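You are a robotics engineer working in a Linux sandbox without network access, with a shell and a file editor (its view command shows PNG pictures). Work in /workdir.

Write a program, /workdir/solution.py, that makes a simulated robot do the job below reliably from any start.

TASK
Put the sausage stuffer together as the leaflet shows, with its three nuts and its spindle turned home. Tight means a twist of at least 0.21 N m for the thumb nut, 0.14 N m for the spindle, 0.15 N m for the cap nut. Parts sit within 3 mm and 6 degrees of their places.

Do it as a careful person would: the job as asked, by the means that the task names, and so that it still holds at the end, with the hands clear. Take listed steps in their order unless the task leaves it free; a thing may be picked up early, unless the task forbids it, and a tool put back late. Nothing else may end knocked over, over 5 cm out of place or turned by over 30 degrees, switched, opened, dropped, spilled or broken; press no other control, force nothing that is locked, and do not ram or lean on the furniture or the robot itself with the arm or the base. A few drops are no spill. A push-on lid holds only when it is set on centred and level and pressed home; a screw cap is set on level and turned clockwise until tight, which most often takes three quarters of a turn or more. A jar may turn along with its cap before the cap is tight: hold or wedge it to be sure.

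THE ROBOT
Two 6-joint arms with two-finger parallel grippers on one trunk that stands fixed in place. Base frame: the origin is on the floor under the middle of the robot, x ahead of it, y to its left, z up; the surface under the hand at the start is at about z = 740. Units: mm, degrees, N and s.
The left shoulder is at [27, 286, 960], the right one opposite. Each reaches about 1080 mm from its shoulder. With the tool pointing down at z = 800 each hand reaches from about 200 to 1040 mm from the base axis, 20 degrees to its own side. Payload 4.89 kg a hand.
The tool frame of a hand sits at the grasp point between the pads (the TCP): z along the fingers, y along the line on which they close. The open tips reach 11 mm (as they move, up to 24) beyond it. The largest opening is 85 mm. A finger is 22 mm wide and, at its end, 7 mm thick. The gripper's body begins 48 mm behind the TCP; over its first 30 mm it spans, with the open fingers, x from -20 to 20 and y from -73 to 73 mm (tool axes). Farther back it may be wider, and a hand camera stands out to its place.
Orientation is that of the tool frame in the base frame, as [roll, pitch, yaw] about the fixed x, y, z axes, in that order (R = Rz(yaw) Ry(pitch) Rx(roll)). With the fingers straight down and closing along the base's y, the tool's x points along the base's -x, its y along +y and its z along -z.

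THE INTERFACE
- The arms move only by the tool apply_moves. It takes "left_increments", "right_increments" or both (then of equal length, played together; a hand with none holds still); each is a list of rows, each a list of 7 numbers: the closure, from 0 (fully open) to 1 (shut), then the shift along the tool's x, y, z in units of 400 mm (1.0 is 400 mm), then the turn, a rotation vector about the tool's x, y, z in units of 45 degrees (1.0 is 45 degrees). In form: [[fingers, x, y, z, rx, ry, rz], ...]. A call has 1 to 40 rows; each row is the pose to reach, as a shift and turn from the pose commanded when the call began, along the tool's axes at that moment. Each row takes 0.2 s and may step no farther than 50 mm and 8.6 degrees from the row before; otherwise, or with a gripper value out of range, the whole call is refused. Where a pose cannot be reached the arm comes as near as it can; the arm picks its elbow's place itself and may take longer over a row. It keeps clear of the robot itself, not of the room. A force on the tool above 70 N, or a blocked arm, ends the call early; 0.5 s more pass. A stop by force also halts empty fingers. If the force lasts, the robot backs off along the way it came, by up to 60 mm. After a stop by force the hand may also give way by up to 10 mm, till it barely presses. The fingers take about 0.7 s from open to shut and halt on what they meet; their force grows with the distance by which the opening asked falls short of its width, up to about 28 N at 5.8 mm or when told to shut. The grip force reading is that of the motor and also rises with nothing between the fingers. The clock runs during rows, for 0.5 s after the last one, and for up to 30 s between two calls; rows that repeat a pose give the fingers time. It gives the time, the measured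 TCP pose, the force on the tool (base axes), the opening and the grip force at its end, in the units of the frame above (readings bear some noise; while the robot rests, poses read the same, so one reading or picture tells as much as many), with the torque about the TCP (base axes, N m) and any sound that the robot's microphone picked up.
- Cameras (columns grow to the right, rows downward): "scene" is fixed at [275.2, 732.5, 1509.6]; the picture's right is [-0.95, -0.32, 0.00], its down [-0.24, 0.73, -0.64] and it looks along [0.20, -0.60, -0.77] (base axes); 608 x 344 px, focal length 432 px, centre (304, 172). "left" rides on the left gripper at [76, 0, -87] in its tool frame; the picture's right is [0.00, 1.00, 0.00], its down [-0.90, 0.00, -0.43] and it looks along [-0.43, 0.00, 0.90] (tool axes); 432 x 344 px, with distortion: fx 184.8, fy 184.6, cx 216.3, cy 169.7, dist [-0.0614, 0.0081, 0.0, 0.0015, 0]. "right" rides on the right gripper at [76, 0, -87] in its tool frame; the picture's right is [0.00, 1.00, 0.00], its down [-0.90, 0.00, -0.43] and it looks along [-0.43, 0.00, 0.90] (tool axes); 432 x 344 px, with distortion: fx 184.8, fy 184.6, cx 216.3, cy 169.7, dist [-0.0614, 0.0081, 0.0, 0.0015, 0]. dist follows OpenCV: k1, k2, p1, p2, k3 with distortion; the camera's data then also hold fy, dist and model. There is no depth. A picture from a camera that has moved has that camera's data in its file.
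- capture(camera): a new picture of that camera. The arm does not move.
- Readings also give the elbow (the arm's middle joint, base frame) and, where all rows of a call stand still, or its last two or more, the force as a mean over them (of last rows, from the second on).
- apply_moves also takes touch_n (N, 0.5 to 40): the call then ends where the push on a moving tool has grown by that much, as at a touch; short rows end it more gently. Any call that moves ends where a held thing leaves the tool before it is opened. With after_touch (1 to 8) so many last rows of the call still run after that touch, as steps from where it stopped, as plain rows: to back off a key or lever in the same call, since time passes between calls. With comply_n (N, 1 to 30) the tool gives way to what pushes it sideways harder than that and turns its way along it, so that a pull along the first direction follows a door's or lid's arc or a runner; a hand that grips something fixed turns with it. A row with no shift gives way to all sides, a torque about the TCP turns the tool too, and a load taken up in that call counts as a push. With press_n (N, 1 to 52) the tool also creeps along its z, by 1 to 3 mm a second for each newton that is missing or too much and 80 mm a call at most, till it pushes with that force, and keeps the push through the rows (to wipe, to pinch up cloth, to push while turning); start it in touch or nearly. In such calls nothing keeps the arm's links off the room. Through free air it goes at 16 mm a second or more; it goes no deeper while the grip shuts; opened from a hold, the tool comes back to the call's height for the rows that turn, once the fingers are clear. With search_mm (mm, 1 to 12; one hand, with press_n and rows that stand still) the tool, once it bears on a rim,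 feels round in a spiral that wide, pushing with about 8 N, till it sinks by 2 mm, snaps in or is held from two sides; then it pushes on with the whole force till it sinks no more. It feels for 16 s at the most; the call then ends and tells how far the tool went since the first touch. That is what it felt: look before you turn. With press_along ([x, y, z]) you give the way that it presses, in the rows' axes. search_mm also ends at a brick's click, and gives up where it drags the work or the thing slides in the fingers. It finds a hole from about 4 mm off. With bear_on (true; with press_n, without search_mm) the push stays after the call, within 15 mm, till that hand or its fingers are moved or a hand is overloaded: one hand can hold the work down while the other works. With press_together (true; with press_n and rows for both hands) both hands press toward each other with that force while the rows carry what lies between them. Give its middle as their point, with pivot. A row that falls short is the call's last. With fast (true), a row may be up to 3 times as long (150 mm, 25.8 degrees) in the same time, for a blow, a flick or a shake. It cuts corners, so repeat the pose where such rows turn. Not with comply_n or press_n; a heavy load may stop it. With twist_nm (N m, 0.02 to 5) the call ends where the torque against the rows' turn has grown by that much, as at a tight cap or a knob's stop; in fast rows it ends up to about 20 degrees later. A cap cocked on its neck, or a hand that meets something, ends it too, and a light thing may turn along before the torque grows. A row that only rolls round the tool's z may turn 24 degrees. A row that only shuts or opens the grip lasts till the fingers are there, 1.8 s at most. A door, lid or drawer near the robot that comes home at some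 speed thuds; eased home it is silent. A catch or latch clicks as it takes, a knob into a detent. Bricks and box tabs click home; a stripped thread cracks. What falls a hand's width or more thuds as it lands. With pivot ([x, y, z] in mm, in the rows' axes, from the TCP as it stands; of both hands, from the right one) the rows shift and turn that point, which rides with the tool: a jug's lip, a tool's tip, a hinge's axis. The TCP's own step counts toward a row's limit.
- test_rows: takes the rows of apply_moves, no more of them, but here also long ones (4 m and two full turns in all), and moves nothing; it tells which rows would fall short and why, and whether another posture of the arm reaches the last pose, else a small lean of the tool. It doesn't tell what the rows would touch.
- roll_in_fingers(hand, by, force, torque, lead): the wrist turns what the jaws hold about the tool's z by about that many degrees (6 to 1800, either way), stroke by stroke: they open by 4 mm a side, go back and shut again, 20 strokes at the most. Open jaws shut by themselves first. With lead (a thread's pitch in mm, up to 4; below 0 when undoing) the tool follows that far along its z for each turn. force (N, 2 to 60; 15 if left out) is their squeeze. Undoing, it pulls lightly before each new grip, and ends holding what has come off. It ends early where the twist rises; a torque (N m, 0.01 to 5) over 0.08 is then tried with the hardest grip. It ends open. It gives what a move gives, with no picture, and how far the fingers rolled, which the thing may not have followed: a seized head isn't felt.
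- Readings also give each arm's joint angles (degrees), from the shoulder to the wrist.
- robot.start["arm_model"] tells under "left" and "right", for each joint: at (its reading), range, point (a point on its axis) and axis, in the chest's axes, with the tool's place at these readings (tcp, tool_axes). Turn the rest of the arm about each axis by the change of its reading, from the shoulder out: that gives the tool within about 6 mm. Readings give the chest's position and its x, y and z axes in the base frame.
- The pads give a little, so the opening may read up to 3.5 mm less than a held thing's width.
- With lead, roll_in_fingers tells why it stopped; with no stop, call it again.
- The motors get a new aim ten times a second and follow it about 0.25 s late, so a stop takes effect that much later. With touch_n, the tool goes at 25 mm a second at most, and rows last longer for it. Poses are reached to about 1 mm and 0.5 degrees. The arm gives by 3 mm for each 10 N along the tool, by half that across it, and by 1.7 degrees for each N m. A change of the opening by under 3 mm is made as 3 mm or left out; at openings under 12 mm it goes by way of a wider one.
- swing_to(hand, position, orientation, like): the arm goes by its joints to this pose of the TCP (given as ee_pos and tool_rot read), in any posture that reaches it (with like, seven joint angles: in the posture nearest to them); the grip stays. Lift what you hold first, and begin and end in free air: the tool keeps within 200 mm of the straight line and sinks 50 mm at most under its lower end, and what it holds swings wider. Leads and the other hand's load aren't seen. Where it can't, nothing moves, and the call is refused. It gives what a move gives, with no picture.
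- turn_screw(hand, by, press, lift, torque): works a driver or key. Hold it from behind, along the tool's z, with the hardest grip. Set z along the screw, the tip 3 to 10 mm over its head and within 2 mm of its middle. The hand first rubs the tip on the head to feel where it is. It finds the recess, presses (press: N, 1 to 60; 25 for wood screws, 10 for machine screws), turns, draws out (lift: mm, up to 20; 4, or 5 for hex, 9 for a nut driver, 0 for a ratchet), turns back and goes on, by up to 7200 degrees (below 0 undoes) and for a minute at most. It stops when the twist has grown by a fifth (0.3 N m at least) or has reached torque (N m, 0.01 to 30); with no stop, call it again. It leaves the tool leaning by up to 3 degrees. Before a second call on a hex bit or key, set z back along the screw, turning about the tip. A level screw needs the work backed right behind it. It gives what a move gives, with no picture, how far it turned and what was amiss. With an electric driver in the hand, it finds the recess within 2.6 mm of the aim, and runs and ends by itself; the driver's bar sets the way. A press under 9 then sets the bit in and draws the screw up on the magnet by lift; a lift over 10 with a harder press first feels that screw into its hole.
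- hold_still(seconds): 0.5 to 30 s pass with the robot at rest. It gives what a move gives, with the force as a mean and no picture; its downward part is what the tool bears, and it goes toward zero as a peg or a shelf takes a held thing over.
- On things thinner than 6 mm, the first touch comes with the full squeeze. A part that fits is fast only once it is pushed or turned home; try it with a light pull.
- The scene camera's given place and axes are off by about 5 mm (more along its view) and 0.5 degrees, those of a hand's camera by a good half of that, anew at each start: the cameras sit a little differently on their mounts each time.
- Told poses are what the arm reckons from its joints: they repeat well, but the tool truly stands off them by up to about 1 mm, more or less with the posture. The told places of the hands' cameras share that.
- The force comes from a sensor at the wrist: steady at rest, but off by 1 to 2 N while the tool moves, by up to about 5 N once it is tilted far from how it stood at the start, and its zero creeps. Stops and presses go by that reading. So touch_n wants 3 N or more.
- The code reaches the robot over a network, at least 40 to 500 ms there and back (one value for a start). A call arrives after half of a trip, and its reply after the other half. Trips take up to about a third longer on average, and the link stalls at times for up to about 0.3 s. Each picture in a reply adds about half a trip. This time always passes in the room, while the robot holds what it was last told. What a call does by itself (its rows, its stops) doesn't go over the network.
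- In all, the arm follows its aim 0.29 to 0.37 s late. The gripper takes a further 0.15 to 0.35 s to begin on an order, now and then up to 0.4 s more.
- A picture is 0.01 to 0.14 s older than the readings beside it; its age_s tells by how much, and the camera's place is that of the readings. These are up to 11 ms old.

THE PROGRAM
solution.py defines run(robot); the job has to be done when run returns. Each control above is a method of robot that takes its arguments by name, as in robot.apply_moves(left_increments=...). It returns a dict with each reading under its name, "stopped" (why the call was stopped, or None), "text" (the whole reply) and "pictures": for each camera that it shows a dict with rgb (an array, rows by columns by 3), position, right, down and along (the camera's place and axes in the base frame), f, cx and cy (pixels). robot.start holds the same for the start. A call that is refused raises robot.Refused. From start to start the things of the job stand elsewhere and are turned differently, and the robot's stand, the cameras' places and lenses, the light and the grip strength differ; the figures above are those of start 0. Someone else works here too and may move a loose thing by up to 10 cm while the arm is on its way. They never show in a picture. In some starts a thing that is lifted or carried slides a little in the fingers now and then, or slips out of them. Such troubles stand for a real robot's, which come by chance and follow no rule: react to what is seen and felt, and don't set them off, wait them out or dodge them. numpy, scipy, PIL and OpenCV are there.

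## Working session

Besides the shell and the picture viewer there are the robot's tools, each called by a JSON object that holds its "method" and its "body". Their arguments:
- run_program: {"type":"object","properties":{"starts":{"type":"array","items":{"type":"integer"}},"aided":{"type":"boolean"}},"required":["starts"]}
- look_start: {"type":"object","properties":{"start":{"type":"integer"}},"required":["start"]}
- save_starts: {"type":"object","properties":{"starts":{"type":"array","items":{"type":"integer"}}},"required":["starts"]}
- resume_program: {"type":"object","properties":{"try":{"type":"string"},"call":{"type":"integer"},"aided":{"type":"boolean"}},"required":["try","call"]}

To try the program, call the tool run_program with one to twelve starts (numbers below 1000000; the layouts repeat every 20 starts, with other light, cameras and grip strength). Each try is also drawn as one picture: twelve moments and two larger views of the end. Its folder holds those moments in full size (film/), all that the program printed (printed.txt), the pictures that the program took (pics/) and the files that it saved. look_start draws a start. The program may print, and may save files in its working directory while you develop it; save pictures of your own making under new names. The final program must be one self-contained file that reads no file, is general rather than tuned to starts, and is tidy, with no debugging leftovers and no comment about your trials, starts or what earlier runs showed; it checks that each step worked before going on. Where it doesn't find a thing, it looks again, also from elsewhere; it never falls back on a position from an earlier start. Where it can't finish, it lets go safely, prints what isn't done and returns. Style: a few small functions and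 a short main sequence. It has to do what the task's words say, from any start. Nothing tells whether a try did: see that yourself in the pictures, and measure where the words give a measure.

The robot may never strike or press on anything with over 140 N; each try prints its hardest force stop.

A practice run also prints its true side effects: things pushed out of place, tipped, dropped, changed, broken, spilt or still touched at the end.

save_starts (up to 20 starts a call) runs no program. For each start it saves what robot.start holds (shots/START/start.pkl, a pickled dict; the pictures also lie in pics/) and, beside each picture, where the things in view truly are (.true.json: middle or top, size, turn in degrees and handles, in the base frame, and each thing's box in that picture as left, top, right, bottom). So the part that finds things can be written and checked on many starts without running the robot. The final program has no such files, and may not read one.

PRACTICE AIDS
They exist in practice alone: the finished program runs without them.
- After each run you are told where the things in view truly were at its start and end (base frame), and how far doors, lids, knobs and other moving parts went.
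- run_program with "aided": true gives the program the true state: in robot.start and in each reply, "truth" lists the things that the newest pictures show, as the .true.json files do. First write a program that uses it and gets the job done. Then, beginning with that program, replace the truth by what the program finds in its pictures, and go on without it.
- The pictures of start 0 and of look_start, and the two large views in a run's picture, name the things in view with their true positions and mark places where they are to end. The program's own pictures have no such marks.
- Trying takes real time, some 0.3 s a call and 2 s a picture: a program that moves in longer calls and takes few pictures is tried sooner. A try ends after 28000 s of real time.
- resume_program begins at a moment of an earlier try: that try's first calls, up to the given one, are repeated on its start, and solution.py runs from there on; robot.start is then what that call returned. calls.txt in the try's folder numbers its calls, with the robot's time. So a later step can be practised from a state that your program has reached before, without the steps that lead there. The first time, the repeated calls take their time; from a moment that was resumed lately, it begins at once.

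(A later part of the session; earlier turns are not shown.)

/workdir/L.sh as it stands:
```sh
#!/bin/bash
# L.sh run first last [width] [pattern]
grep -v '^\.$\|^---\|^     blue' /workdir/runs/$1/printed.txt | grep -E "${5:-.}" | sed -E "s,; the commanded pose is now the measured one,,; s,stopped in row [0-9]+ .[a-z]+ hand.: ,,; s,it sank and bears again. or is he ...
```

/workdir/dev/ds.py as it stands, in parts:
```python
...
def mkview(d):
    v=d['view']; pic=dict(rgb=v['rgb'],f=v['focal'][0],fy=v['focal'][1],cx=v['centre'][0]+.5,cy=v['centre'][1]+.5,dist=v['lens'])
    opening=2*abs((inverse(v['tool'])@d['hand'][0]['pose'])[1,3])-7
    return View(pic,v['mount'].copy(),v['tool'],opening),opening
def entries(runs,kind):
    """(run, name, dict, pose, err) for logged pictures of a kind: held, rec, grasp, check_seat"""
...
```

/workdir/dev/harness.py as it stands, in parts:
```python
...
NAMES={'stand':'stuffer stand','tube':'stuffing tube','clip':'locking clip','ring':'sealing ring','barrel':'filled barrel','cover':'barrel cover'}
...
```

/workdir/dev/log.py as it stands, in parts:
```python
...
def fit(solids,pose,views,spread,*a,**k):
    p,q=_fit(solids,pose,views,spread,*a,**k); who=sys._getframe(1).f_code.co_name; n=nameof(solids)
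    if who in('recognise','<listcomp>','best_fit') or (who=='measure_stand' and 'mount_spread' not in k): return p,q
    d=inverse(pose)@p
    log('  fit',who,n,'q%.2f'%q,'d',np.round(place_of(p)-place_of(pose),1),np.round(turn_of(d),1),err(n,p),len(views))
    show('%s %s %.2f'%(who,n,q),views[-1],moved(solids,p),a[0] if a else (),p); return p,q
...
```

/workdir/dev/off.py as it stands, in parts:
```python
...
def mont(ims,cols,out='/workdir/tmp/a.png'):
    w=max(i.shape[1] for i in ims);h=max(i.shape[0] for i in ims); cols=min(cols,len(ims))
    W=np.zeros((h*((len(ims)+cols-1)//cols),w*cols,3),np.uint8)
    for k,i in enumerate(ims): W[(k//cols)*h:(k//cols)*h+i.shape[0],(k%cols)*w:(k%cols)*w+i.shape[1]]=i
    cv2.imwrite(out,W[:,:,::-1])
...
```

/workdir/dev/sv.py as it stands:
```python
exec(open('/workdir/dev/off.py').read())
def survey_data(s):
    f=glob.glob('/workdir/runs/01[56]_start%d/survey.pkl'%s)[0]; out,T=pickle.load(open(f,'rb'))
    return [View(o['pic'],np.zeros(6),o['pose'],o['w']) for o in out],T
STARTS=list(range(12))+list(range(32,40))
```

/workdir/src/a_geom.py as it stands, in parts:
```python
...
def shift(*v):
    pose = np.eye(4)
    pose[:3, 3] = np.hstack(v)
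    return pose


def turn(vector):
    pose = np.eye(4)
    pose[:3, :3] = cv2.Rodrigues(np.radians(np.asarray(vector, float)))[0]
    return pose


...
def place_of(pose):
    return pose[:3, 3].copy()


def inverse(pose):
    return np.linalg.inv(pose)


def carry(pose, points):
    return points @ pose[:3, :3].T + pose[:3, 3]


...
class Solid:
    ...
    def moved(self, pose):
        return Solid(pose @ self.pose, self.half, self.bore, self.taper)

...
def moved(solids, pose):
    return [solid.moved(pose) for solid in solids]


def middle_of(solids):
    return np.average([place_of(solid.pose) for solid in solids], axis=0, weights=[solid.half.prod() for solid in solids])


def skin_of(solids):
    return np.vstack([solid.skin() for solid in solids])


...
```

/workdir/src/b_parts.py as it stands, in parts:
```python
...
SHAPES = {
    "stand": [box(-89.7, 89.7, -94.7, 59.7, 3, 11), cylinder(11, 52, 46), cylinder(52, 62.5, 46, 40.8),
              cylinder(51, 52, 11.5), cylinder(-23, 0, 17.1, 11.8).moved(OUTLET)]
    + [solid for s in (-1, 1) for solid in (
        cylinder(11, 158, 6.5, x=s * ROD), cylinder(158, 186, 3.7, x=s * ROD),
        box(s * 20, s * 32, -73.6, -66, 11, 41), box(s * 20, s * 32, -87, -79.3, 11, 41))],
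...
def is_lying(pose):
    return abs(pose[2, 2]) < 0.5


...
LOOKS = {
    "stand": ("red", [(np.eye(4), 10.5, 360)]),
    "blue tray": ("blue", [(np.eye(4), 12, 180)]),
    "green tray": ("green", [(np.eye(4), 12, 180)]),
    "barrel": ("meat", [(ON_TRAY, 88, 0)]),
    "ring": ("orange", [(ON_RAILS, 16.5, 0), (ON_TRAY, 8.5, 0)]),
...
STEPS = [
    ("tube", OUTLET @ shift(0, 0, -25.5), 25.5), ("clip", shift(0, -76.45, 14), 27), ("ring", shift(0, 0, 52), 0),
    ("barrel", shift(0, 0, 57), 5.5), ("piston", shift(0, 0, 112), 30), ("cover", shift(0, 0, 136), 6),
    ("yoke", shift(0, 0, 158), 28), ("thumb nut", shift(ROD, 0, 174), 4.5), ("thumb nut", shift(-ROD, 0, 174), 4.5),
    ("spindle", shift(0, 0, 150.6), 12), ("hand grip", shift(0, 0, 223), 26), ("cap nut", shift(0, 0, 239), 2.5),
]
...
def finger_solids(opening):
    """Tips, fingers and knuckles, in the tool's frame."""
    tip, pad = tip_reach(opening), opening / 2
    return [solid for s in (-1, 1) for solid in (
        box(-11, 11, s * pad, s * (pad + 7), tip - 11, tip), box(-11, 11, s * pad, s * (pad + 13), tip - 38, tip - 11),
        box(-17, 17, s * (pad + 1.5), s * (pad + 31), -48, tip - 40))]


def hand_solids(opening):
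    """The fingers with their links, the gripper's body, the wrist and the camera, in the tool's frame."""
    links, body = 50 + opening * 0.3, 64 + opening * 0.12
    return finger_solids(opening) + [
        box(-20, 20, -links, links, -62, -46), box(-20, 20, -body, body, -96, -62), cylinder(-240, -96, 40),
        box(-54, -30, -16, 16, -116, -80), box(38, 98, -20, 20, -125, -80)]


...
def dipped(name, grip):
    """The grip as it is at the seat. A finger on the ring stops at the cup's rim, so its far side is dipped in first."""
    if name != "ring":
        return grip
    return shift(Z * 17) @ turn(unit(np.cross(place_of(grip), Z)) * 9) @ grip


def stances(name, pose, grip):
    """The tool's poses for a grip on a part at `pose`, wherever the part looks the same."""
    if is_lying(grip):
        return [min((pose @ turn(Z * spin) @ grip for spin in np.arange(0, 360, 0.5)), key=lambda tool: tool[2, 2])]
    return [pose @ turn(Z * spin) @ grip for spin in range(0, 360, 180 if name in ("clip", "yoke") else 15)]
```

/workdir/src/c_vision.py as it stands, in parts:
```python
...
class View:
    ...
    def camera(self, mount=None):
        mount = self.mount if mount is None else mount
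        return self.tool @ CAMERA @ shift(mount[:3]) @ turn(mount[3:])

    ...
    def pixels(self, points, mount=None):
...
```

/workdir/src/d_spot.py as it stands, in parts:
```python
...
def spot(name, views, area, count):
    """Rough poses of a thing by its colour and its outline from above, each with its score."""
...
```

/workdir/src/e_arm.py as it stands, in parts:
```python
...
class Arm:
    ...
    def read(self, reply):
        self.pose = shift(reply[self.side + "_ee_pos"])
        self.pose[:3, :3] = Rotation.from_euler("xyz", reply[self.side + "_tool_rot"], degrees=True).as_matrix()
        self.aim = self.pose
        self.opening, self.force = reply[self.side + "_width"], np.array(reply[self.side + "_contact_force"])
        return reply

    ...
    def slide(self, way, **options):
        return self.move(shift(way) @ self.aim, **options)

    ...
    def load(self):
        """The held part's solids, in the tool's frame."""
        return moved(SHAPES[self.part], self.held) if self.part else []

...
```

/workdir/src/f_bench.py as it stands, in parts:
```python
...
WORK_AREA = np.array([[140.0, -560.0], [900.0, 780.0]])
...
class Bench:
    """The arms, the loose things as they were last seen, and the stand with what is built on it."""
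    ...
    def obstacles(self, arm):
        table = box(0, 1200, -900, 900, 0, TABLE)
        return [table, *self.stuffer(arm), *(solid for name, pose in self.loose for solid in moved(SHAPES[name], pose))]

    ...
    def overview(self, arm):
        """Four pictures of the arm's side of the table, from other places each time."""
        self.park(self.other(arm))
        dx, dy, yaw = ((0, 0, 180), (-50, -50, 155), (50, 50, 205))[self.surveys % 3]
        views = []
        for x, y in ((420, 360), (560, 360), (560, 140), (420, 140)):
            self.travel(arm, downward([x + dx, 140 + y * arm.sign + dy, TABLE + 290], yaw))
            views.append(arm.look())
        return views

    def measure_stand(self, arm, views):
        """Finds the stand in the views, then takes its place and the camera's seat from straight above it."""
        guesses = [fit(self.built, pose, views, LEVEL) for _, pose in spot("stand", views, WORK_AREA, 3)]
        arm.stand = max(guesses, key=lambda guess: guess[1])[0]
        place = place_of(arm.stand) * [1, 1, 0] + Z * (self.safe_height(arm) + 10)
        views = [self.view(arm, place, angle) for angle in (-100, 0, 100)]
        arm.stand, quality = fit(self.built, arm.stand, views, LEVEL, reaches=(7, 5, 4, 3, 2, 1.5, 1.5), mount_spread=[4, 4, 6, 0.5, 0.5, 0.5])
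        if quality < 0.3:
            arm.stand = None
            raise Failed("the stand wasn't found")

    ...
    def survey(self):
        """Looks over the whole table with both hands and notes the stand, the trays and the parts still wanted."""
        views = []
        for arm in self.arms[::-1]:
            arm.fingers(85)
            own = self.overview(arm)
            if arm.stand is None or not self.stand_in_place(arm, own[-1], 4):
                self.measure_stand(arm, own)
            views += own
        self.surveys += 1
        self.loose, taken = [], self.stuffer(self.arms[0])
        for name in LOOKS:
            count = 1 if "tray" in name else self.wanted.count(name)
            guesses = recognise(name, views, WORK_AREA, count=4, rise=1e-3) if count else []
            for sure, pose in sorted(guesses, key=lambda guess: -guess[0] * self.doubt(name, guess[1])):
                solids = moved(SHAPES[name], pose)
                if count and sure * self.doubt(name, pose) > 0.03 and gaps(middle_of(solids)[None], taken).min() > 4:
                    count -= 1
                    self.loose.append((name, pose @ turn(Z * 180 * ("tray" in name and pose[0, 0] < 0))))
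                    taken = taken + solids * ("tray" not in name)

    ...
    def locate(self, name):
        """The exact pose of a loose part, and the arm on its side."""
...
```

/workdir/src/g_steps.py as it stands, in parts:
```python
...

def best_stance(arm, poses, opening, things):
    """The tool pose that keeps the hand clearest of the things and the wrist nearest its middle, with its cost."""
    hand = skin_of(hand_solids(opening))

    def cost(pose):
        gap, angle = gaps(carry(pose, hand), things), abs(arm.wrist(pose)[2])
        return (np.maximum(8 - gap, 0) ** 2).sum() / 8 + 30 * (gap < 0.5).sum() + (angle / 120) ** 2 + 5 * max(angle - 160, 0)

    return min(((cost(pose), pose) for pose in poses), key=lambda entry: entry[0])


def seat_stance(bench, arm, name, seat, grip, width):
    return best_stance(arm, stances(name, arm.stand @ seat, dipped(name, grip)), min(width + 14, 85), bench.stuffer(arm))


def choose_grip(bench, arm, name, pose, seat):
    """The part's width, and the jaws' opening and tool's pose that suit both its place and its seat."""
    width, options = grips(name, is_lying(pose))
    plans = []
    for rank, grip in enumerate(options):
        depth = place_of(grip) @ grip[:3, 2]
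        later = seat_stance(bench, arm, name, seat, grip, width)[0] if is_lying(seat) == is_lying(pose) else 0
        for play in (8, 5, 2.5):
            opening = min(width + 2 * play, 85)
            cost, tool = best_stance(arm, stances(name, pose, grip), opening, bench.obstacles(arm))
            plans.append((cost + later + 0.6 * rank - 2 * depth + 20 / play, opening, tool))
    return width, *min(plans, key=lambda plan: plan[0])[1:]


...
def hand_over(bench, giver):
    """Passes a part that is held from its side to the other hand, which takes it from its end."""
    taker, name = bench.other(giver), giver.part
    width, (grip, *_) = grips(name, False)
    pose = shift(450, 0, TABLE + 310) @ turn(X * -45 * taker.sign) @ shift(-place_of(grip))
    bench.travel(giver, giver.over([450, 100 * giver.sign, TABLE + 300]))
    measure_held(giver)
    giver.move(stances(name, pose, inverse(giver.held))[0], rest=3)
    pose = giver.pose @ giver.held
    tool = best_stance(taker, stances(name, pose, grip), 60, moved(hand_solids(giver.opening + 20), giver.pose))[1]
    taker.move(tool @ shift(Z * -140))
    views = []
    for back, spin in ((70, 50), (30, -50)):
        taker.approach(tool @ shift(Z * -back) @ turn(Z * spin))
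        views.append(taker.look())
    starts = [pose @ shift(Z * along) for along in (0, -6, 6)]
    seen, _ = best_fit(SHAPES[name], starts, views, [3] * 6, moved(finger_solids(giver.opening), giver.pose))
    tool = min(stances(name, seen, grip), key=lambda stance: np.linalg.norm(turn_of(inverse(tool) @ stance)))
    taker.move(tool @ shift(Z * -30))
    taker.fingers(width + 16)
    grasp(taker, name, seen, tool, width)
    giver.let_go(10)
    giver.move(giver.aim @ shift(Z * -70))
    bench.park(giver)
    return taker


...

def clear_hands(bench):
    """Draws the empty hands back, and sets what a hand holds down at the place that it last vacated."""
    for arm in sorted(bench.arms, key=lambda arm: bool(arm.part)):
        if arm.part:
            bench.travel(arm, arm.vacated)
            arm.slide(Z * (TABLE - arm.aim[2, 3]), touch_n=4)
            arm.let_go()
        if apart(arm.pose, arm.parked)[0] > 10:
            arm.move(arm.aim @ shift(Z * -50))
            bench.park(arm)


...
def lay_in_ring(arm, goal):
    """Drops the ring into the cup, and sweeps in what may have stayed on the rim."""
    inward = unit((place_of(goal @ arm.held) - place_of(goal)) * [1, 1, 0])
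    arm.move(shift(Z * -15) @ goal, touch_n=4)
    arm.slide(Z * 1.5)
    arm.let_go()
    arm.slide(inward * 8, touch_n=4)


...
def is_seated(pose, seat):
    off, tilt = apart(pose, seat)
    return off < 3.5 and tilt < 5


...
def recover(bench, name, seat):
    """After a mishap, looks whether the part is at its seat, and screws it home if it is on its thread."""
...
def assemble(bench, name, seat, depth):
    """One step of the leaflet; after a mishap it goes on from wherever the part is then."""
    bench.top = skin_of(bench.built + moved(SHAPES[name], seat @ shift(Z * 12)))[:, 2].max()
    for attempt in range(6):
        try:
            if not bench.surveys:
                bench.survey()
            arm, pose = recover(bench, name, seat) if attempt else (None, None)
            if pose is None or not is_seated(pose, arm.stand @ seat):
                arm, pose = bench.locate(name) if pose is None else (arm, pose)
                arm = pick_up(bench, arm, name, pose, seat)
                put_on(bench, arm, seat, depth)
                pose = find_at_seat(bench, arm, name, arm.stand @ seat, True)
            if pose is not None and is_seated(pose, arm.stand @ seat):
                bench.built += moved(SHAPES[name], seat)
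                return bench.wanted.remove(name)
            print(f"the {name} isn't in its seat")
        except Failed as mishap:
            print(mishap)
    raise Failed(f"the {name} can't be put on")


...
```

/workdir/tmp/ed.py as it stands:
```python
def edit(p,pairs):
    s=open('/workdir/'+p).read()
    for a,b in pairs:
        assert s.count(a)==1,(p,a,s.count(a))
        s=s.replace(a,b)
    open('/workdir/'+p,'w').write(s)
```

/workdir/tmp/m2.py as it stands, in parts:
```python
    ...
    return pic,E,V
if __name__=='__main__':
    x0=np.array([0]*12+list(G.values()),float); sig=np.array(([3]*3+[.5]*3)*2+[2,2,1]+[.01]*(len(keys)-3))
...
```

{"method": "resume_program", "body": {"try": "019_start2", "call": 145, "aided": true}}

```text
start 2: the program ran to its end; ended at 890 s after 184 calls; force stops 0; side effects: none; picture: runs/021_start2/film.png
truly, at the start (base frame, mm): stuffer stand middle [436.0, 59.0, 833.0], turned 24.0 degrees; sealing ring middle [345.0, 385.0, 754.0], turned -90.0 degrees; filled barrel middle [500.0, 385.0, 786.0], turned -90.0 degrees; piston middle [323.0, -153.0, 763.0], turned -87.0 degrees; barrel cover middle [513.0, -144.0, 755.0], turned -87.0 degrees; yoke middle [472.0, -307.0, 752.0], turned 4.0 degrees; hand grip middle [416.0, -144.0, 752.0], turned -87.0 degrees; stuffing tube middle [495.0, 239.0, 757.0], turned -148.0 degrees; locking clip middle [345.0, 260.0, 773.0], turned -90.0 degrees; thumb nut middle [319.0, -249.0, 750.0], turned -87.0 degrees; thumb nut middle [344.0, -345.0, 750.0], turned 168.0 degrees; spindle middle [412.0, -255.0, 756.0], turned -100.0 degrees; cap nut middle [567.0, -226.0, 752.0], turned 138.0 degrees; sausage stuffer leaflet middle [723.0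, 6.0, 873.0], turned -86.0 degrees; salt shaker middle [700.0, -720.0, 898.0], turned -90.0 degrees; spindle tray middle [422.0, -218.0, 753.0], turned -87.0 degrees
truly, at the end (base frame, mm): stuffer stand middle [436.0, 59.0, 833.0], turned 24.0 degrees; filled barrel middle [429.0, 75.0, 839.0], turned -126.0 degrees; piston middle [323.0, -153.0, 763.0], turned -87.0 degrees; barrel cover middle [513.0, -144.0, 755.0], turned -87.0 degrees; yoke middle [472.0, -307.0, 752.0], turned 4.0 degrees; hand grip middle [416.0, -144.0, 752.0], turned -87.0 degrees; stuffing tube middle [467.0, -12.0, 771.0], turned 25.0 degrees; locking clip middle [460.0, 5.0, 783.0], turned 24.0 degrees; thumb nut middle [319.0, -249.0, 750.0], turned -87.0 degrees; thumb nut middle [344.0, -345.0, 750.0], turned 168.0 degrees; spindle middle [412.0, -255.0, 756.0], turned -100.0 degrees; cap nut middle [567.0, -226.0, 752.0], turned 138.0 degrees; barrel tray middle [430.0, 325.0, 752.0], turned -90.0 degrees; sausage stuffer leaflet middle [723.0, 6.0, 873.0], turned -86.0 degrees; spindle tray middle [422.0, -218.0, 753.0], turned -87.0 degrees
-4.3  6.8 -0. ] err[-0.1  0.5 -0.7] tilt8 (was [ 0.7  1.  -5.5])
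[123 725s]   grip ring [-30.3 -17.5  -4.5] open 27 angle -4 gaps [2.6 3.4 5.5]
[129 746s]   fit grasp ring q0.70 d [-0.1  0.1  0. ] [-0.1 -0.1  0. ] err[-0.2  0.6 -0.7] tilt8 1
[131 755s]   width ring 30.8
the fingers didn't get the ring
[143 774s]   fit stand_in_place stand q0.71 d [0.7 0.1 0. ] [ 0.   0.  -0.1] err[ 0.8 -0.1  0. ] tilt0 1
[153 793s]   fit stand_in_place stand q0.77 d [ 0.6 -0.6  0. ] [ 0.   0.  -0.1] err[ 0.4 -0.6  0. ] tilt0 1
[153 793s] survey [array([-2.64, -0.21,  3.85, -0.15,  0.03, -0.04]), array([-0.48, -0.84,  0.25,  0.21, -0.1 ,  0.04])]
     blue tray err[-0.5 -0.7  0. ] tilt0; green tray err[ 0.8 -1.  -1. ] tilt0; barrel err[-0.3  0.2  0.5] tilt0; ring err[ -13.5 -217.8  -47.5] tilt0; piston err[ 0.1 -0.4  0. ] tilt0; cover err[ 0.3 -0.6  0. ] tilt0; yoke err[ 0.1 -0.6 -1. ] tilt0; hand grip err[-0.3  0.9  0. ] tilt0; thumb nut err[-0.5  0.7  0.5] tilt0; thumb nut err[-0.2  0.5  0.5] tilt0; cap nut err[ 0.1 -0.8  0.5] tilt0; spindle err[-0.7  0.3  3.5] tilt83
[157 831s]   fit find_at_seat ring q0.71 d [-0.3 -0.8 -1.3] [-0.2 -0.7 -0. ] err[ 0.3  0.2 -0.8] tilt0 1
[157 831s] DONE ring err[0.7 1.  0.5] tilt0
[157 831s] STEP 3 barrel
[165 849s]   recognise barrel 0.43 [500. 385. 744.] [0. 0. 1.] err[-0.3  0.1  0.6] tilt0 | 0.02 [510. 422. 745.] [0. 0. 1.] err[10.3 37.   1.4] tilt0
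[165 849s]   fit settle barrel q0.66 d [ 0. -0.  0.] [0. 0. 0.] err[-0.3  0.1  0.5] tilt0 2
[165 849s]   grip barrel [-0.  0. 55.] open 85 angle 2 gaps [30.  53.1 57.2]
[172 864s]   fit grasp barrel q0.62 d [ 0.4  0.7 -0.4] [0.2 0.3 0. ] err[-0.1  0.6  0.1] tilt0 1
[173 866s]   width barrel 79.9
[176 871s]   held barrel q0.75 [-0.5  0.   0.3] [-0.  -0.2 -0. ] err[ 0.8  0.4 -0.7] tilt0 (was [ 0.4  0.5 -0.4])
[176 871s]   fit stand_in_place stand q0.68 d [-0.1 -0.7  0. ] [ 0.   0.  -0.4] err[-0.4 -0.7  0. ] tilt0 1
[179 880s]   held barrel q0.79 [-0.2  0.   0.1] [-0. -0. -0.] err[-0.4  0.1 -0.1] tilt0 (was [-0.6  0.2  0. ])
    #180 apply left {'touch_n': 5} p=[429.4, 74.8, 865.9] f=[0.2, 0.6, -2.3] t=[-0.11, -0.04, -0.01] w=79.9 :: stopped in row 1 (left hand): touch
[180 883s]   push_in True left [-0.2 -0.   0.2] angle 7 gap 22.5
    #181 apply left {'press_n': 10} p=[429.4, 74.9, 865.8] f=[-1.4, 1.6, 5.6] t=[-0.07, 0.01, -0.01] w=79.9 :: 
[184 889s]   fit find_at_seat barrel q0.64 d [-2.4 -0.6 -0.8] [0.3 1.8 0. ] err[-1.4 -0.2 -0.3] tilt0 1
[184 889s] DONE barrel err[-0.3 -0.   0.5] tilt0
```

```bash
cd /workdir && ./L.sh 021_start2 1 60 210
```

```text
[0 0s] STEP 2 ring
[8 413s] recognise ring 0.69 [345. 385. 751.] [0. 0. 1.] err[-0.1 0.1 -0.2] tilt0 | 0.61 [345. 385. 751.] [0. 0. 1.] err[-0.1 0.1 -0.3] tilt0
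[8 413s] fit settle ring q0.81 d [-0. -0. 0.] [0. 0. 0.] err[-0.1 0.1 0.5] tilt0 2
[8 413s] grip ring [35. 0. -4.5] open 27 angle -13 gaps [4.1 7.8 8. ]
[13 428s] fit grasp ring q0.78 d [ 0.1 0.1 -0.4] [-0.1 0. -0. ] err[-0.1 0.2 0.1] tilt0 1
[14 431s] width ring 11.2
[17 436s] held ring q0.83 [-0.5 -0.3 1.2] [-0.1 -0.9 -0. ] err[ 0.7 0.2 -1.4] tilt9 (was [ 0.6 0.8 -0.2])
[17 436s] fit stand_in_place stand q0.72 d [-0.4 -0.1 0. ] [ 0. 0. -0.1] err[-0.6 -0.1 0. ] tilt0 1
[22 448s] held ring q0.82 [-0.5 -0.2 1.7] [-0.2 -1.2 -0. ] err[ 0.5 0.5 -1.6] tilt9 (was [0.4 1.1 0. ])
 #23 apply left {'touch_n': 4} p=[409.8, 49.7, 827.7] f=[0.7, 0.4, 0.6] w=11.2 :: touch
[28 457s] fit find_at_seat ring q0.71 d [ 0.3 -1.4 3.8] [-2.4 3.1 -0. ] err[ 1. -0.3 -1.7] tilt8 1
[33 471s] fit find_at_seat ring q0.76 d [-1. -1. 4.7] [-2.4 7.6 0. ] err[-0.1 0.2 -0.8] tilt8 2
[39 488s] fit find_at_seat ring q0.75 d [-1.1 -0.9 4.8] [-2.4 7.7 0. ] err[-0.2 0.3 -0.7] tilt8 3
[39 488s] best find_at_seat ring q0.75 [ 1.2 0.7 -4.9] [-4.2 7. -0. ] err[-0.1 0.3 -0.7] tilt8 (was [ 0.7 1. -5.5])
the ring isn't in its seat
[51 509s] fit stand_in_place stand q0.70 d [-0.3 0. 0. ] [ 0. 0. -0.] err[-0.1 -0.2 0. ] tilt0 1
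[61 528s] fit stand_in_place stand q0.72 d [ 1. -1. 0.] [ 0. 0. -0.] err[ 0.8 -1. 0. ] tilt0 1
[61 528s] survey [array([-2.64, -0.21, 3.85, -0.15, 0.03, -0.04]), array([-0.48, -0.84, 0.25, 0.21, -0.1 , 0.04])]
[65 564s] fit find_at_seat ring q0.68 d [-0.3 -1.2 3.6] [-2.8 6.4 -0. ] err[ 0.6 0. -1.9] tilt8 1
[70 577s] fit find_at_seat ring q0.75 d [-1.1 -0.8 5.1] [-2.1 7.4 0. ] err[-0.2 0.4 -0.4] tilt8 2
[76 594s] fit find_at_seat ring q0.75 d [-1.1 -0.8 5. ] [-2.3 7.5 0. ] err[-0.2 0.4 -0.5] tilt8 3
[76 594s] best find_at_seat ring q0.76 [ 1.1 0.8 -5. ] [-4.1 6.8 -0.1] err[-0.2 0.4 -0.5] tilt8 (was [ 0.7 1. -5.5])
[76 594s] grip ring [-30.3 -17.5 -4.5] open 27 angle -4 gaps [2.7 3.5 5.6]
[84 618s] fit grasp ring q0.72 d [-0.4 0.3 0. ] [-0.2 0.1 -0. ] err[-0.6 0.8 -0.5] tilt8 1
[86 626s] width ring 30.8
the fingers didn't get the ring
[98 647s] fit stand_in_place stand q0.69 d [0.7 0.8 0. ] [ 0. 0. -0.2] err[0.7 0.5 0. ] tilt0 1
[108 665s] fit stand_in_place stand q0.72 d [ 0.3 -0.6 0. ] [ 0. 0. -0.2] err[ 0.1 -0.5 0. ] tilt0 1
[108 665s] survey [array([-2.64, -0.21, 3.85, -0.15, 0.03, -0.04]), array([-0.48, -0.84, 0.25, 0.21, -0.1 , 0.04])]
[112 696s] fit find_at_seat ring q0.69 d [-0.1 -1.4 3.4] [-1.5 7.1 -0. ] err[ 0.8 -0.2 -2.1] tilt8 1
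[117 708s] fit find_at_seat ring q0.76 d [-1.1 -0.8 4.7] [-2.3 7.8 0. ] err[-0.1 0.4 -0.8] tilt8 2
[123 725s] fit find_at_seat ring q0.74 d [-1.1 -0.7 4.8] [-2.2 7.7 0. ] err[-0.1 0.5 -0.7] tilt8 3
[123 725s] best find_at_seat ring q0.74 [ 1. 0.8 -4.8] [-4.3 6.8 -0. ] err[-0.1 0.5 -0.7] tilt8 (was [ 0.7 1. -5.5])
[123 725s] grip ring [-30.3 -17.5 -4.5] open 27 angle -4 gaps [2.6 3.4 5.5]
[129 746s] fit grasp ring q0.70 d [-0.1 0.1 0. ] [-0.1 -0.1 0. ] err[-0.2 0.6 -0.7] tilt8 1
[131 755s] width ring 30.8
the fingers didn't get the ring
[143 774s] fit stand_in_place stand q0.71 d [0.7 0.1 0. ] [ 0. 0. -0.1] err[ 0.8 -0.1 0. ] tilt0 1
[153 793s] fit stand_in_place stand q0.77 d [ 0.6 -0.6 0. ] [ 0. 0. -0.1] err[ 0.4 -0.6 0. ] tilt0 1
[153 793s] survey [array([-2.64, -0.21, 3.85, -0.15, 0.03, -0.04]), array([-0.48, -0.84, 0.25, 0.21, -0.1 , 0.04])]
[157 831s] fit find_at_seat ring q0.71 d [-0.3 -0.8 -1.3] [-0.2 -0.7 -0. ] err[ 0.3 0.2 -0.8] tilt0 1
[157 831s] DONE ring err[0.7 1. 0.5] tilt0
[157 831s] STEP 3 barrel
[165 849s] recognise barrel 0.43 [500. 385. 744.] [0. 0. 1.] err[-0.3 0.1 0.6] tilt0 | 0.02 [510. 422. 745.] [0. 0. 1.] err[10.3 37. 1.4] tilt0
[165 849s] fit settle barrel q0.66 d [ 0. -0. 0.] [0. 0. 0.] err[-0.3 0.1 0.5] tilt0 2
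[165 849s] grip barrel [-0. 0. 55.] open 85 angle 2 gaps [30. 53.1 57.2]
[172 864s] fit grasp barrel q0.62 d [ 0.4 0.7 -0.4] [0.2 0.3 0. ] err[-0.1 0.6 0.1] tilt0 1
[173 866s] width barrel 79.9
[176 871s] held barrel q0.75 [-0.5 0. 0.3] [-0. -0.2 -0. ] err[ 0.8 0.4 -0.7] tilt0 (was [ 0.4 0.5 -0.4])
[176 871s] fit stand_in_place stand q0.68 d [-0.1 -0.7 0. ] [ 0. 0. -0.4] err[-0.4 -0.7 0. ] tilt0 1
[179 880s] held barrel q0.79 [-0.2 0. 0.1] [-0. -0. -0.] err[-0.4 0.1 -0.1] tilt0 (was [-0.6 0.2 0. ])
 #180 apply left {'touch_n': 5} p=[429.4, 74.8, 865.9] f=[0.2, 0.6, -2.3] w=79.9 :: touch
[180 883s] push_in True left [-0.2 -0. 0.2] angle 7 gap 22.5
 #181 apply left {'press_n': 10} p=[429.4, 74.9, 865.8] f=[-1.4, 1.6, 5.6] w=79.9 :: 
[184 889s] fit find_at_seat barrel q0.64 d [-2.4 -0.6 -0.8] [0.3 1.8 0. ] err[-1.4 -0.2 -0.3] tilt0 1
[184 889s] DONE barrel err[-0.3 -0. 0.5] tilt0
```

```bash
cd /workdir && python3 - <<'E'
exec(open('/workdir/tmp/ed.py').read())
edit('src/g_steps.py',[
('''def best_stance(arm, poses, opening, things):
    """The tool pose that keeps the hand clearest of the things and the wrist nearest its middle, with its cost."""
    hand = skin_of(hand_solids(opening))
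''','''def best_stance(arm, poses, width, opening, things):
    """The tool pose that keeps the hand, shut and open, clearest of the things and the wrist nearest its middle, with its cost."""
    hand = skin_of(hand_solids(opening) + finger_solids(width)[::3])
'''),
("dipped(name, grip)), min(width + 14, 85)","dipped(name, grip)), width, min(width + 14, 85)"),
("stances(name, pose, grip), opening, bench.obstacles(arm))","stances(name, pose, grip), width, opening, bench.obstacles(arm))"),
("stances(name, pose, grip), 60, moved(","stances(name, pose, grip), width, 60, moved("),
("arm.slide(inward * 8, touch_n=4)","arm.slide(inward * 14, touch_n=3.5)"),
('''    clear_hands(bench)
    bench.survey()
    arm = bench.arms[0]
''','''    clear_hands(bench)
    arm = bench.arms[0]
'''),
('''            if not bench.surveys:
                bench.survey()
            arm, pose = recover(bench, name, seat) if attempt else (None, None)
            if pose is None or not is_seated(pose, arm.stand @ seat):
                arm, pose = bench.locate(name) if pose is None else (arm, pose)
                arm = pick_up''','''            arm, pose = recover(bench, name, seat) if attempt and bench.loose else (None, None)
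            if pose is None:
                if attempt or not bench.loose:
                    bench.survey()
                arm, pose = bench.locate(name)
            if not is_seated(pose, arm.stand @ seat):
                arm = pick_up'''),
])
edit('src/f_bench.py',[
('''        arm.stand = max(guesses, key=lambda guess: guess[1])[0]
''','''        former, arm.stand = arm.stand, max(guesses, key=lambda guess: guess[1])[0]
'''),
("            arm.stand = None\n","            arm.stand = former\n"),
('''        views = []
        for arm in self.arms[::-1]:''','''        views = []
        self.surveys += 1
        for arm in self.arms[::-1]:'''),
("            views += own\n        self.surveys += 1\n","            views += own\n"),
("((0, 0, 180), (-50, -50, 155), (50, 50, 205))[self.surveys % 3]","((50, 50, 205), (0, 0, 180), (-50, -50, 155))[self.surveys % 3]"),
])
E
cat > tmp/sp2.py <<'E'
exec(open('/workdir/dev/sv.py').read())
import time,multiprocessing as mp
TN={**NAMES,'blue tray':'barrel tray','green tray':'spindle tray'}
CEN={'tube':[0,0,53.3],'spindle':[0,0,49]}
def one(s):
    V,T=survey_data(s)
    t=T['stuffer stand'][0]; p=shift(*t['centre'][:2],740)@turn(Z*t['yaw'])@shift(0,17.5,0)
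    for VV in (V[:4],V[4:]):
        m=np.zeros(6)
        for v in VV: v.mount=m
        fit(SHAPES['stand'],p,VV,[.5,.5,.3,.001,.001,.5],reaches=(5,4,3,2,1.5),mount_spread=[4,4,6,.3,.3,.3])
    b=Bench.__new__(Bench); A=[type('A',(),dict(stand=p,fingers=lambda s,o:0,k=k))() for k in (0,1)]
    b.arms=A; b.wanted=[n for n,_,_ in STEPS]; b.built=list(SHAPES['stand']); b.loose=[]; b.misses=[]; b.surveys=0
    b.overview=lambda arm:V[4*arm.k:4*arm.k+4]; b.stand_in_place=lambda *a:True
    t0=time.time(); b.survey(); out=[]
    for n in LOOKS:
        if n=='stand': continue
        for t in T.get(TN.get(n,n),[]):
            e=min([np.linalg.norm(carry(q,np.array(CEN.get(n,[0,0,0]),float))[:2]-t['centre'][:2]) for m,q in b.loose if m==n]+[999])
            if e>6 or (n=='clip' and is_lying(dict(b.loose)['clip'])): out.append('%s %.0f'%(n,e))
    return s,round(time.time()-t0),out
cv2.setNumThreads(1)
with mp.Pool(2) as P:
    for r in P.map(one,STARTS): print(r)
E
time python3 tmp/sp2.py
```

```text
(0, 41, [])
(1, 41, [])
(2, 37, [])
(3, 40, [])
(4, 39, [])
(5, 40, [])
(6, 41, [])
(7, 42, [])
(8, 46, [])
(9, 42, [])
(10, 41, ['thumb nut 171', 'cap nut 175'])
(11, 47, [])
(32, 52, [])
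(33, 46, [])
(34, 46, ['spindle 199'])
(35, 52, [])
(36, 42, [])
(37, 44, ['thumb nut 97', 'cap nut 225'])
(38, 42, [])
(39, 38, [])
real	8m7.084s
user	14m37.189s
sys	0m12.808s
```

```bash
cd /workdir && cat > tmp/sp3.py <<'E'
exec(open('/workdir/dev/sv.py').read())
import time,multiprocessing as mp
CEN={'tube':[0,0,53.3],'spindle':[0,0,49]}
def prep(s):
    V,T=survey_data(s)
    t=T['stuffer stand'][0]; p=shift(*t['centre'][:2],740)@turn(Z*t['yaw'])@shift(0,17.5,0)
    for VV in (V[:4],V[4:]):
        m=np.zeros(6)
        for v in VV: v.mount=m
        fit(SHAPES['stand'],p,VV,[.5,.5,.3,.001,.001,.5],reaches=(5,4,3,2,1.5),mount_spread=[4,4,6,.3,.3,.3])
    return V,T
def what(T,c): 
    d,n=min((np.linalg.norm(c[:2]-t['centre'][:2]),n) for n,ts in T.items() for t in ts); return n if d<8 else '-'
def one(s):
    V,T=prep(s); out=[]
    for n in ('thumb nut','cap nut'):
        row=[]
        for sc,rough in spot(n,V,WORK_AREA,4):
            p,q=fit(SHAPES[n],rough,V,[6,6,1e-3,1e-3,1e-3,5]); row.append('%s %.2f*%.2f'%(what(T,place_of(p))[:3],sc,q))
        out.append(' '.join(row))
    return s,out
if __name__=='__main__':
  cv2.setNumThreads(1)
  with mp.Pool(2) as P:
    for r in P.map(one,[0,2,5,10,37,39]): print(r)
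  ims=[]
  for s,names in ((10,('thumb nut','cap nut')),(37,('thumb nut','cap nut')),(34,('spindle',))):
    V,T=prep(s)
    for n in names:
      for t in T[n]:
        c=np.array(t['centre']); vs=sorted(V,key=lambda v:np.linalg.norm(place_of(v.camera())-c))
        for v in vs[:2 if n!='spindle' else 4]:
            u=v.pixels(c); k=5 if n!='spindle' else 2; M=np.array([[k,0,100-k*u[0]],[0,k,100-k*u[1]]],float)
            im=cv2.warpAffine(v.rgb,M,(200,200),flags=cv2.INTER_CUBIC); cv2.putText(im,'%d %s'%(s,n),(3,14),0,0.5,(255,255,255),1); ims.append(im)
  mont(ims,6)
E
python3 tmp/sp3.py
```

```text
(0, ['thu 0.83*0.77 cap 0.58*0.53 thu 0.58*0.74 cap 0.12*0.54', 'thu 0.79*0.76 cap 0.72*0.82 thu 0.53*0.71 cap 0.28*0.82'])
(2, ['thu 0.84*0.90 thu 0.64*0.82 cap 0.51*0.55 cap 0.06*0.57', 'thu 0.72*0.82 cap 0.61*0.80 thu 0.52*0.74 cap 0.19*0.80'])
(5, ['thu 0.76*0.83 thu 0.74*0.88 cap 0.49*0.53 cap 0.21*0.53', 'thu 0.62*0.74 cap 0.61*0.82 thu 0.57*0.75 cap 0.30*0.82'])
(10, ['cap 0.47*0.52 thu 0.45*0.84 thu 0.24*0.84 cap 0.08*0.47', 'cap 0.50*0.87 thu 0.32*0.75 thu 0.19*0.78 cap 0.14*0.87'])
(37, ['thu 0.79*0.83 cap 0.50*0.56 thu 0.33*0.75 cap 0.09*0.56', 'thu 0.60*0.75 cap 0.56*0.78 thu 0.30*0.70 thu 0.16*0.75'])
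(39, ['thu 0.68*0.83 thu 0.46*0.81 cap 0.41*0.55 - 0.07*0.25', 'thu 0.62*0.72 cap 0.54*0.79 thu 0.44*0.74 cap 0.11*0.79'])
```

View /workdir/tmp/a.png

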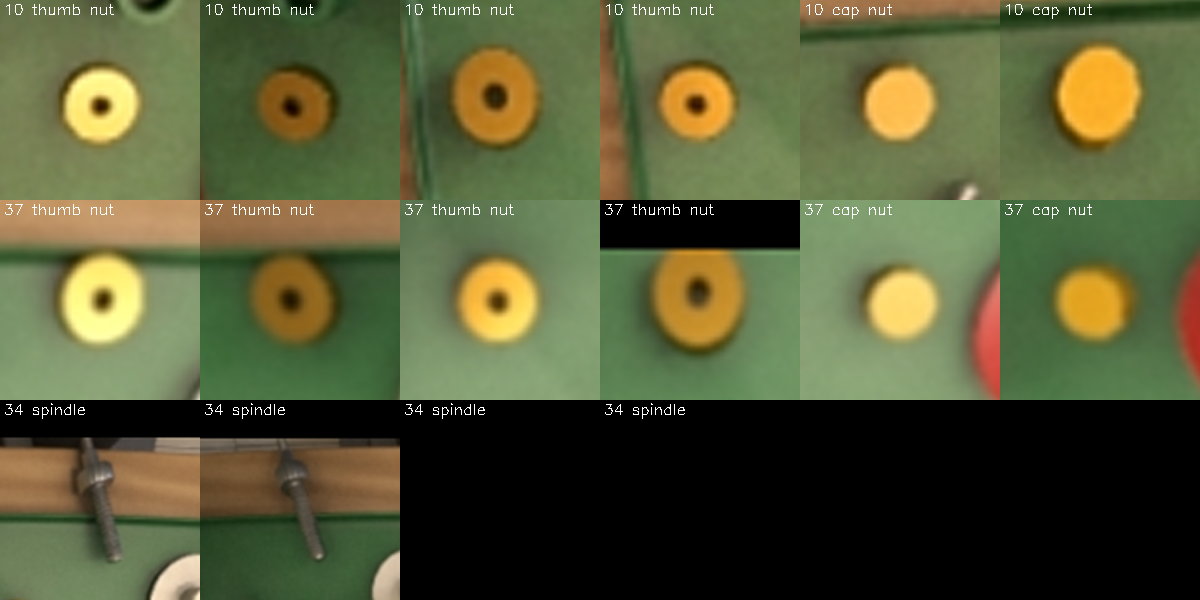

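```bash
cd /workdir && cat > tmp/sp4.py <<'E'
src=open('/workdir/tmp/sp3.py').read().split('def one')[0]; exec(src)
TN={**NAMES,'blue tray':'barrel tray','green tray':'spindle tray'}
def cands(n,V,area,count,rise,truec):
    out=[]
    for sc,rough in spot(n,V,area,count):
        tilt=6 if is_lying(rough) else 1e-3
        for pitch in (-7,0,7) if is_lying(rough) else (0,):
            m=shift(middle_of(SHAPES[n])); p,q=fit(SHAPES[n],rough@m@turn(Y*pitch)@inverse(m),V,[6,6,max(rise,tilt*.7),tilt,tilt,5])
            c=carry(p,np.array(CEN.get(n,[0,0,0]),float))
            out.append((sc,q,min(np.linalg.norm(c[:2]-t[:2]) for t in truec),*c[:2],is_lying(p)))
    return np.array(out)
def one(s):
    V,T=prep(s); R={}
    for n in ('ring','piston','cover','yoke','hand grip','tube','clip','spindle','barrel'):
        if T.get(TN.get(n,n)): R[n]=cands(n,V,WORK_AREA,4,1e-3,[np.array(t['centre']) for t in T[TN.get(n,n)]])
    return s,R,{n:[t['centre'] for t in ts] for n,ts in T.items()}
cv2.setNumThreads(1)
with mp.Pool(2) as P: pickle.dump(P.map(one,STARTS),open('tmp/cands.pkl','wb'))
E
time python3 tmp/sp4.py
cat > tmp/sp5.py <<'E'
import pickle,numpy as np
D=pickle.load(open('/workdir/tmp/cands.pkl','rb'))
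for lab,f in (('s*q',lambda s,q:s*q),('s*q2',lambda s,q:s*q*q),('sqrt s*q2',lambda s,q:s**.5*q*q)):
    print(lab)
    for n in D[0][1]:
        G=[];B=[]
        for s,R,T in D:
            if n not in R: continue
            r=R[n]; v=f(r[:,0],r[:,1]); ok=(r[:,2]<8)&((r[:,5]==0)|(n!='clip'))
            G.append(v[ok].max(initial=0)); B.append(v[~ok&(r[:,2]>25)].max(initial=0))
        G,B=np.array(G),np.array(B); print('  %-10s good %s med %.2f bad med %.3f max %.3f ratio %s'%(n,np.sort(G)[:3].round(3),np.median(G),np.median(B),B.max(),np.sort(G/(B+1e-9))[:3].round(1)))
E
python3 tmp/sp5.py
```

```text
s*q
  ring       good [0.489 0.589 0.606] med 0.71 bad med 0.031 max 0.040 ratio [15.  17.9 18.6]
  piston     good [0.484 0.494 0.524] med 0.61 bad med 0.041 max 0.058 ratio [10.3 12.  12. ]
  cover      good [0.4   0.451 0.468] med 0.52 bad med 0.031 max 0.042 ratio [12.2 12.7 13. ]
  yoke       good [0.445 0.457 0.55 ] med 0.73 bad med 0.099 max 0.131 ratio [5.3 5.7 5.9]
  hand grip  good [0.139 0.148 0.163] med 0.22 bad med 0.055 max 0.071 ratio [2.6 2.7 3.3]
  tube       good [0.305 0.327 0.366] med 0.43 bad med 0.105 max 0.134 ratio [3.3 3.6 3.7]
  clip       good [0.168 0.184 0.189] med 0.28 bad med 0.067 max 0.117 ratio [2.7 3.1 3.1]
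  spindle    good [0.    0.15  0.164] med 0.19 bad med 0.157 max 0.205 ratio [0.  0.9 0.9]
  barrel     good [0.22  0.245 0.329] med 0.37 bad med 0.017 max 0.032 ratio [11.4 12.1 13. ]
s*q2
  ring       good [0.349 0.467 0.51 ] med 0.59 bad med 0.014 max 0.022 ratio [24.8 26.8 28.1]
  piston     good [0.312 0.335 0.336] med 0.40 bad med 0.013 max 0.020 ratio [18.7 20.8 24. ]
  cover      good [0.244 0.265 0.275] med 0.34 bad med 0.007 max 0.011 ratio [28.6 30.5 32. ]
  yoke       good [0.248 0.298 0.359] med 0.57 bad med 0.034 max 0.056 ratio [ 9.9 11.6 13.4]
  hand grip  good [0.063 0.086 0.093] med 0.13 bad med 0.016 max 0.021 ratio [3.3 5.1 5.3]
  tube       good [0.201 0.206 0.247] med 0.31 bad med 0.041 max 0.067 ratio [5.4 5.7 5.7]
  clip       good [0.106 0.108 0.138] med 0.19 bad med 0.030 max 0.070 ratio [3.9 4.3 4.5]
  spindle    good [0.    0.061 0.068] med 0.09 bad med 0.070 max 0.104 ratio [0.  0.7 0.8]
  barrel     good [0.086 0.086 0.152] med 0.20 bad med 0.004 max 0.007 ratio [13.5 21.3 28.6]
sqrt s*q2
  ring       good [0.422 0.513 0.59 ] med 0.65 bad med 0.051 max 0.082 ratio [7.4 8.2 8.3]
  piston     good [0.352 0.357 0.385] med 0.43 bad med 0.037 max 0.061 ratio [6.7 7.8 9. ]
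  cover      good [0.302 0.303 0.308] med 0.38 bad med 0.021 max 0.030 ratio [11.8 13.3 13.5]
  yoke       good [0.277 0.356 0.39 ] med 0.60 bad med 0.065 max 0.100 ratio [5.9 6.8 7.3]
  hand grip  good [0.114 0.155 0.159] med 0.20 bad med 0.038 max 0.051 ratio [2.2 3.6 4.3]
  tube       good [0.286 0.296 0.332] med 0.40 bad med 0.080 max 0.132 ratio [3.4 3.5 3.6]
  clip       good [0.187 0.21  0.263] med 0.33 bad med 0.084 max 0.158 ratio [2.3 2.4 3. ]
  spindle    good [0.    0.101 0.109] med 0.14 bad med 0.119 max 0.178 ratio [0.  0.7 0.8]
  barrel     good [0.103 0.114 0.172] med 0.23 bad med 0.014 max 0.030 ratio [ 3.8  8.7 10.3]
real	7m30.575s
user	13m23.982s
sys	0m14.202s
```

```bash
cd /workdir && sed -i "s/for lab,f in .*/for lab,f in (('s*q3',lambda s,q:s*q**3),):/" tmp/sp5.py && python3 tmp/sp5.py && python3 - <<'E'
import pickle,numpy as np
D=pickle.load(open('/workdir/tmp/cands.pkl','rb'))
for s,R,T in D:
    r=R['spindle']; v=r[:,0]*r[:,1]**3; row=[]
    for k in np.argsort(-v):
        d,n=min((np.linalg.norm(r[k,3:5]-np.array(c[:2])),n) for n,cs in T.items() for c in cs)
        e='%s(%.0f)%s'%(n[-7:],d,'L' if r[k,5] else 'U')
        if not any(e[:7]==x[1][:7] for x in row): row.append(('%.3f'%v[k],e))
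    print(s,' '.join(a+' '+b for a,b in row[:4]))
E
cat > tmp/t_rec2.py <<'E'
exec(open('/workdir/dev/ds.py').read())
import collections,multiprocessing as mp
E=[e for e in entries(['017','019'],'rec') if np.abs(e[4]).max()<8 and e[5] not in (108,)]
cnt=collections.Counter(); EE=[]
for e in E:
    cnt[e[1]]+=1
    if cnt[e[1]]<=3: EE.append(e)
def one(e):
    f,name,dd,pose,err,tilt=e; V=[mkview(d)[0] for d in dd]; c=carry(pose,np.array(CEN[name],float))-err; g=b=0
    for sc,rough in spot(name,V,c[:2]+[[-170],[170]],3):
        t=6 if is_lying(rough) else 1e-3
        p,q=fit(SHAPES[name],rough,V,[6,6,4,t,t,5]); d=np.linalg.norm(carry(p,np.array(CEN[name],float))-c)
        if d<8: g=max(g,sc*q**3)
        elif d>45: b=max(b,sc*q**3)
    return name,round(g,3),round(b,3)
cv2.setNumThreads(1)
with mp.Pool(2) as P: print(sorted(P.map(one,EE)))
E
python3 tmp/t_rec2.py
```

```text
s*q3
  ring       good [0.249 0.35  0.436] med 0.49 bad med 0.006 max 0.012 ratio [38.5 40.9 44.1]
  piston     good [0.197 0.207 0.234] med 0.27 bad med 0.004 max 0.008 ratio [29.  38.2 42. ]
  cover      good [0.149 0.156 0.161] med 0.22 bad med 0.002 max 0.003 ratio [63.  73.4 80.6]
  yoke       good [0.138 0.194 0.234] med 0.45 bad med 0.012 max 0.024 ratio [18.6 23.6 27.4]
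  hand grip  good [0.029 0.047 0.05 ] med 0.07 bad med 0.005 max 0.007 ratio [ 4.1  8.1 10.4]
  tube       good [0.13  0.133 0.165] med 0.22 bad med 0.016 max 0.034 ratio [7.8 8.4 8.7]
  clip       good [0.061 0.069 0.098] med 0.14 bad med 0.015 max 0.042 ratio [4.8 4.8 6.8]
  spindle    good [0.    0.025 0.028] med 0.04 bad med 0.032 max 0.057 ratio [0.  0.6 0.8]
  barrel     good [0.03  0.033 0.067] med 0.10 bad med 0.001 max 0.002 ratio [14.1 39.9 59.2]
0 0.050 spindle(1)U 0.026 ng tube(10)L 0.008 leaflet(211)L 0.002  barrel(283)U
1 0.039 spindle(1)L 0.032 ng tube(3)L 0.004 umb nut(143)L 0.001 l cover(52)U
2 0.057 umb nut(238)L 0.038 ng tube(2)L 0.033 spindle(0)L 0.001 cap nut(104)U
3 0.043 spindle(2)L 0.030 ng tube(4)L 0.001 umb nut(215)U 0.000 ng clip(134)U
4 0.044 spindle(5)L 0.026 ng tube(5)L 0.012 ng clip(195)L 0.005  shaker(118)U
5 0.036 ng tube(5)L 0.034 spindle(1)L 0.004  barrel(207)U 0.003 leaflet(82)U
6 0.054 spindle(3)L 0.023 ng tube(3)L 0.002  shaker(91)U 0.000 umb nut(76)U
7 0.029 ng tube(1)L 0.028 spindle(2)L 0.002 r stand(207)L 0.001 umb nut(106)U
8 0.049 spindle(3)L 0.035 ng tube(5)L 0.022 umb nut(99)L 0.001 leaflet(234)U
9 0.043 ng tube(3)L 0.042 spindle(4)L 0.006 umb nut(104)L 0.003 leaflet(209)U
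10 0.046 spindle(3)L 0.032 ng tube(4)L 0.002 r stand(198)L 0.001 piston(108)U
11 0.067 spindle(3)L 0.028 ng tube(9)L 0.001 piston(129)U
32 0.039 spindle(4)L 0.028 ng tube(1)L 0.022 ng clip(167)L 0.010 piston(147)L
33 0.043 spindle(4)L 0.032 ng tube(5)L 0.002  barrel(344)U 0.001 umb nut(203)U
34 0.035 ng tube(4)L 0.019 umb nut(190)L 0.003 yoke(175)L 0.002 leaflet(226)U
35 0.051 spindle(4)L 0.051 ng tube(3)L 0.005 leaflet(233)U 0.002  barrel(267)U
36 0.032 ng tube(1)L 0.025 spindle(4)L 0.003 leaflet(210)U 0.003  barrel(177)U
37 0.039 spindle(3)L 0.023 ng tube(2)L 0.001 ng clip(165)U 0.001 umb nut(96)U
38 0.057 spindle(2)L 0.039 ng tube(3)L 0.013 l cover(117)L 0.001 ng ring(281)U
39 0.062 spindle(0)U 0.020 ng tube(10)L 0.003 umb nut(195)U 0.001  barrel(242)U
[('barrel', 0.102, 0.0), ('barrel', 0.123, 0), ('barrel', 0.152, 0), ('cap nut', 0.351, 0), ('cap nut', 0.455, 0), ('clip', 0.034, 0.003), ('clip', 0.165, 0.003), ('clip', 0.411, 0.002), ('cover', 0.283, 0.005), ('cover', 0.287, 0.007), ('cover', 0.29, 0.003), ('hand grip', 0.11, 0.0), ('hand grip', 0.119, 0.0), ('hand grip', 0.139, 0.0), ('piston', 0.243, 0.0), ('piston', 0.286, 0.003), ('ring', 0.467, 0.001), ('ring', 0.553, 0.001), ('ring', 0.627, 0.001), ('spindle', 0.066, 0.003), ('spindle', 0.086, 0.004), ('spindle', 0.203, 0.003), ('thumb nut', 0.429, 0.034), ('thumb nut', 0.478, 0.488), ('thumb nut', 0.557, 0.499), ('tube', 0.249, 0.001), ('tube', 0.316, 0), ('tube', 0.316, 0), ('yoke', 0.518, 0.007), ('yoke', 0.618, 0.013)]
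```

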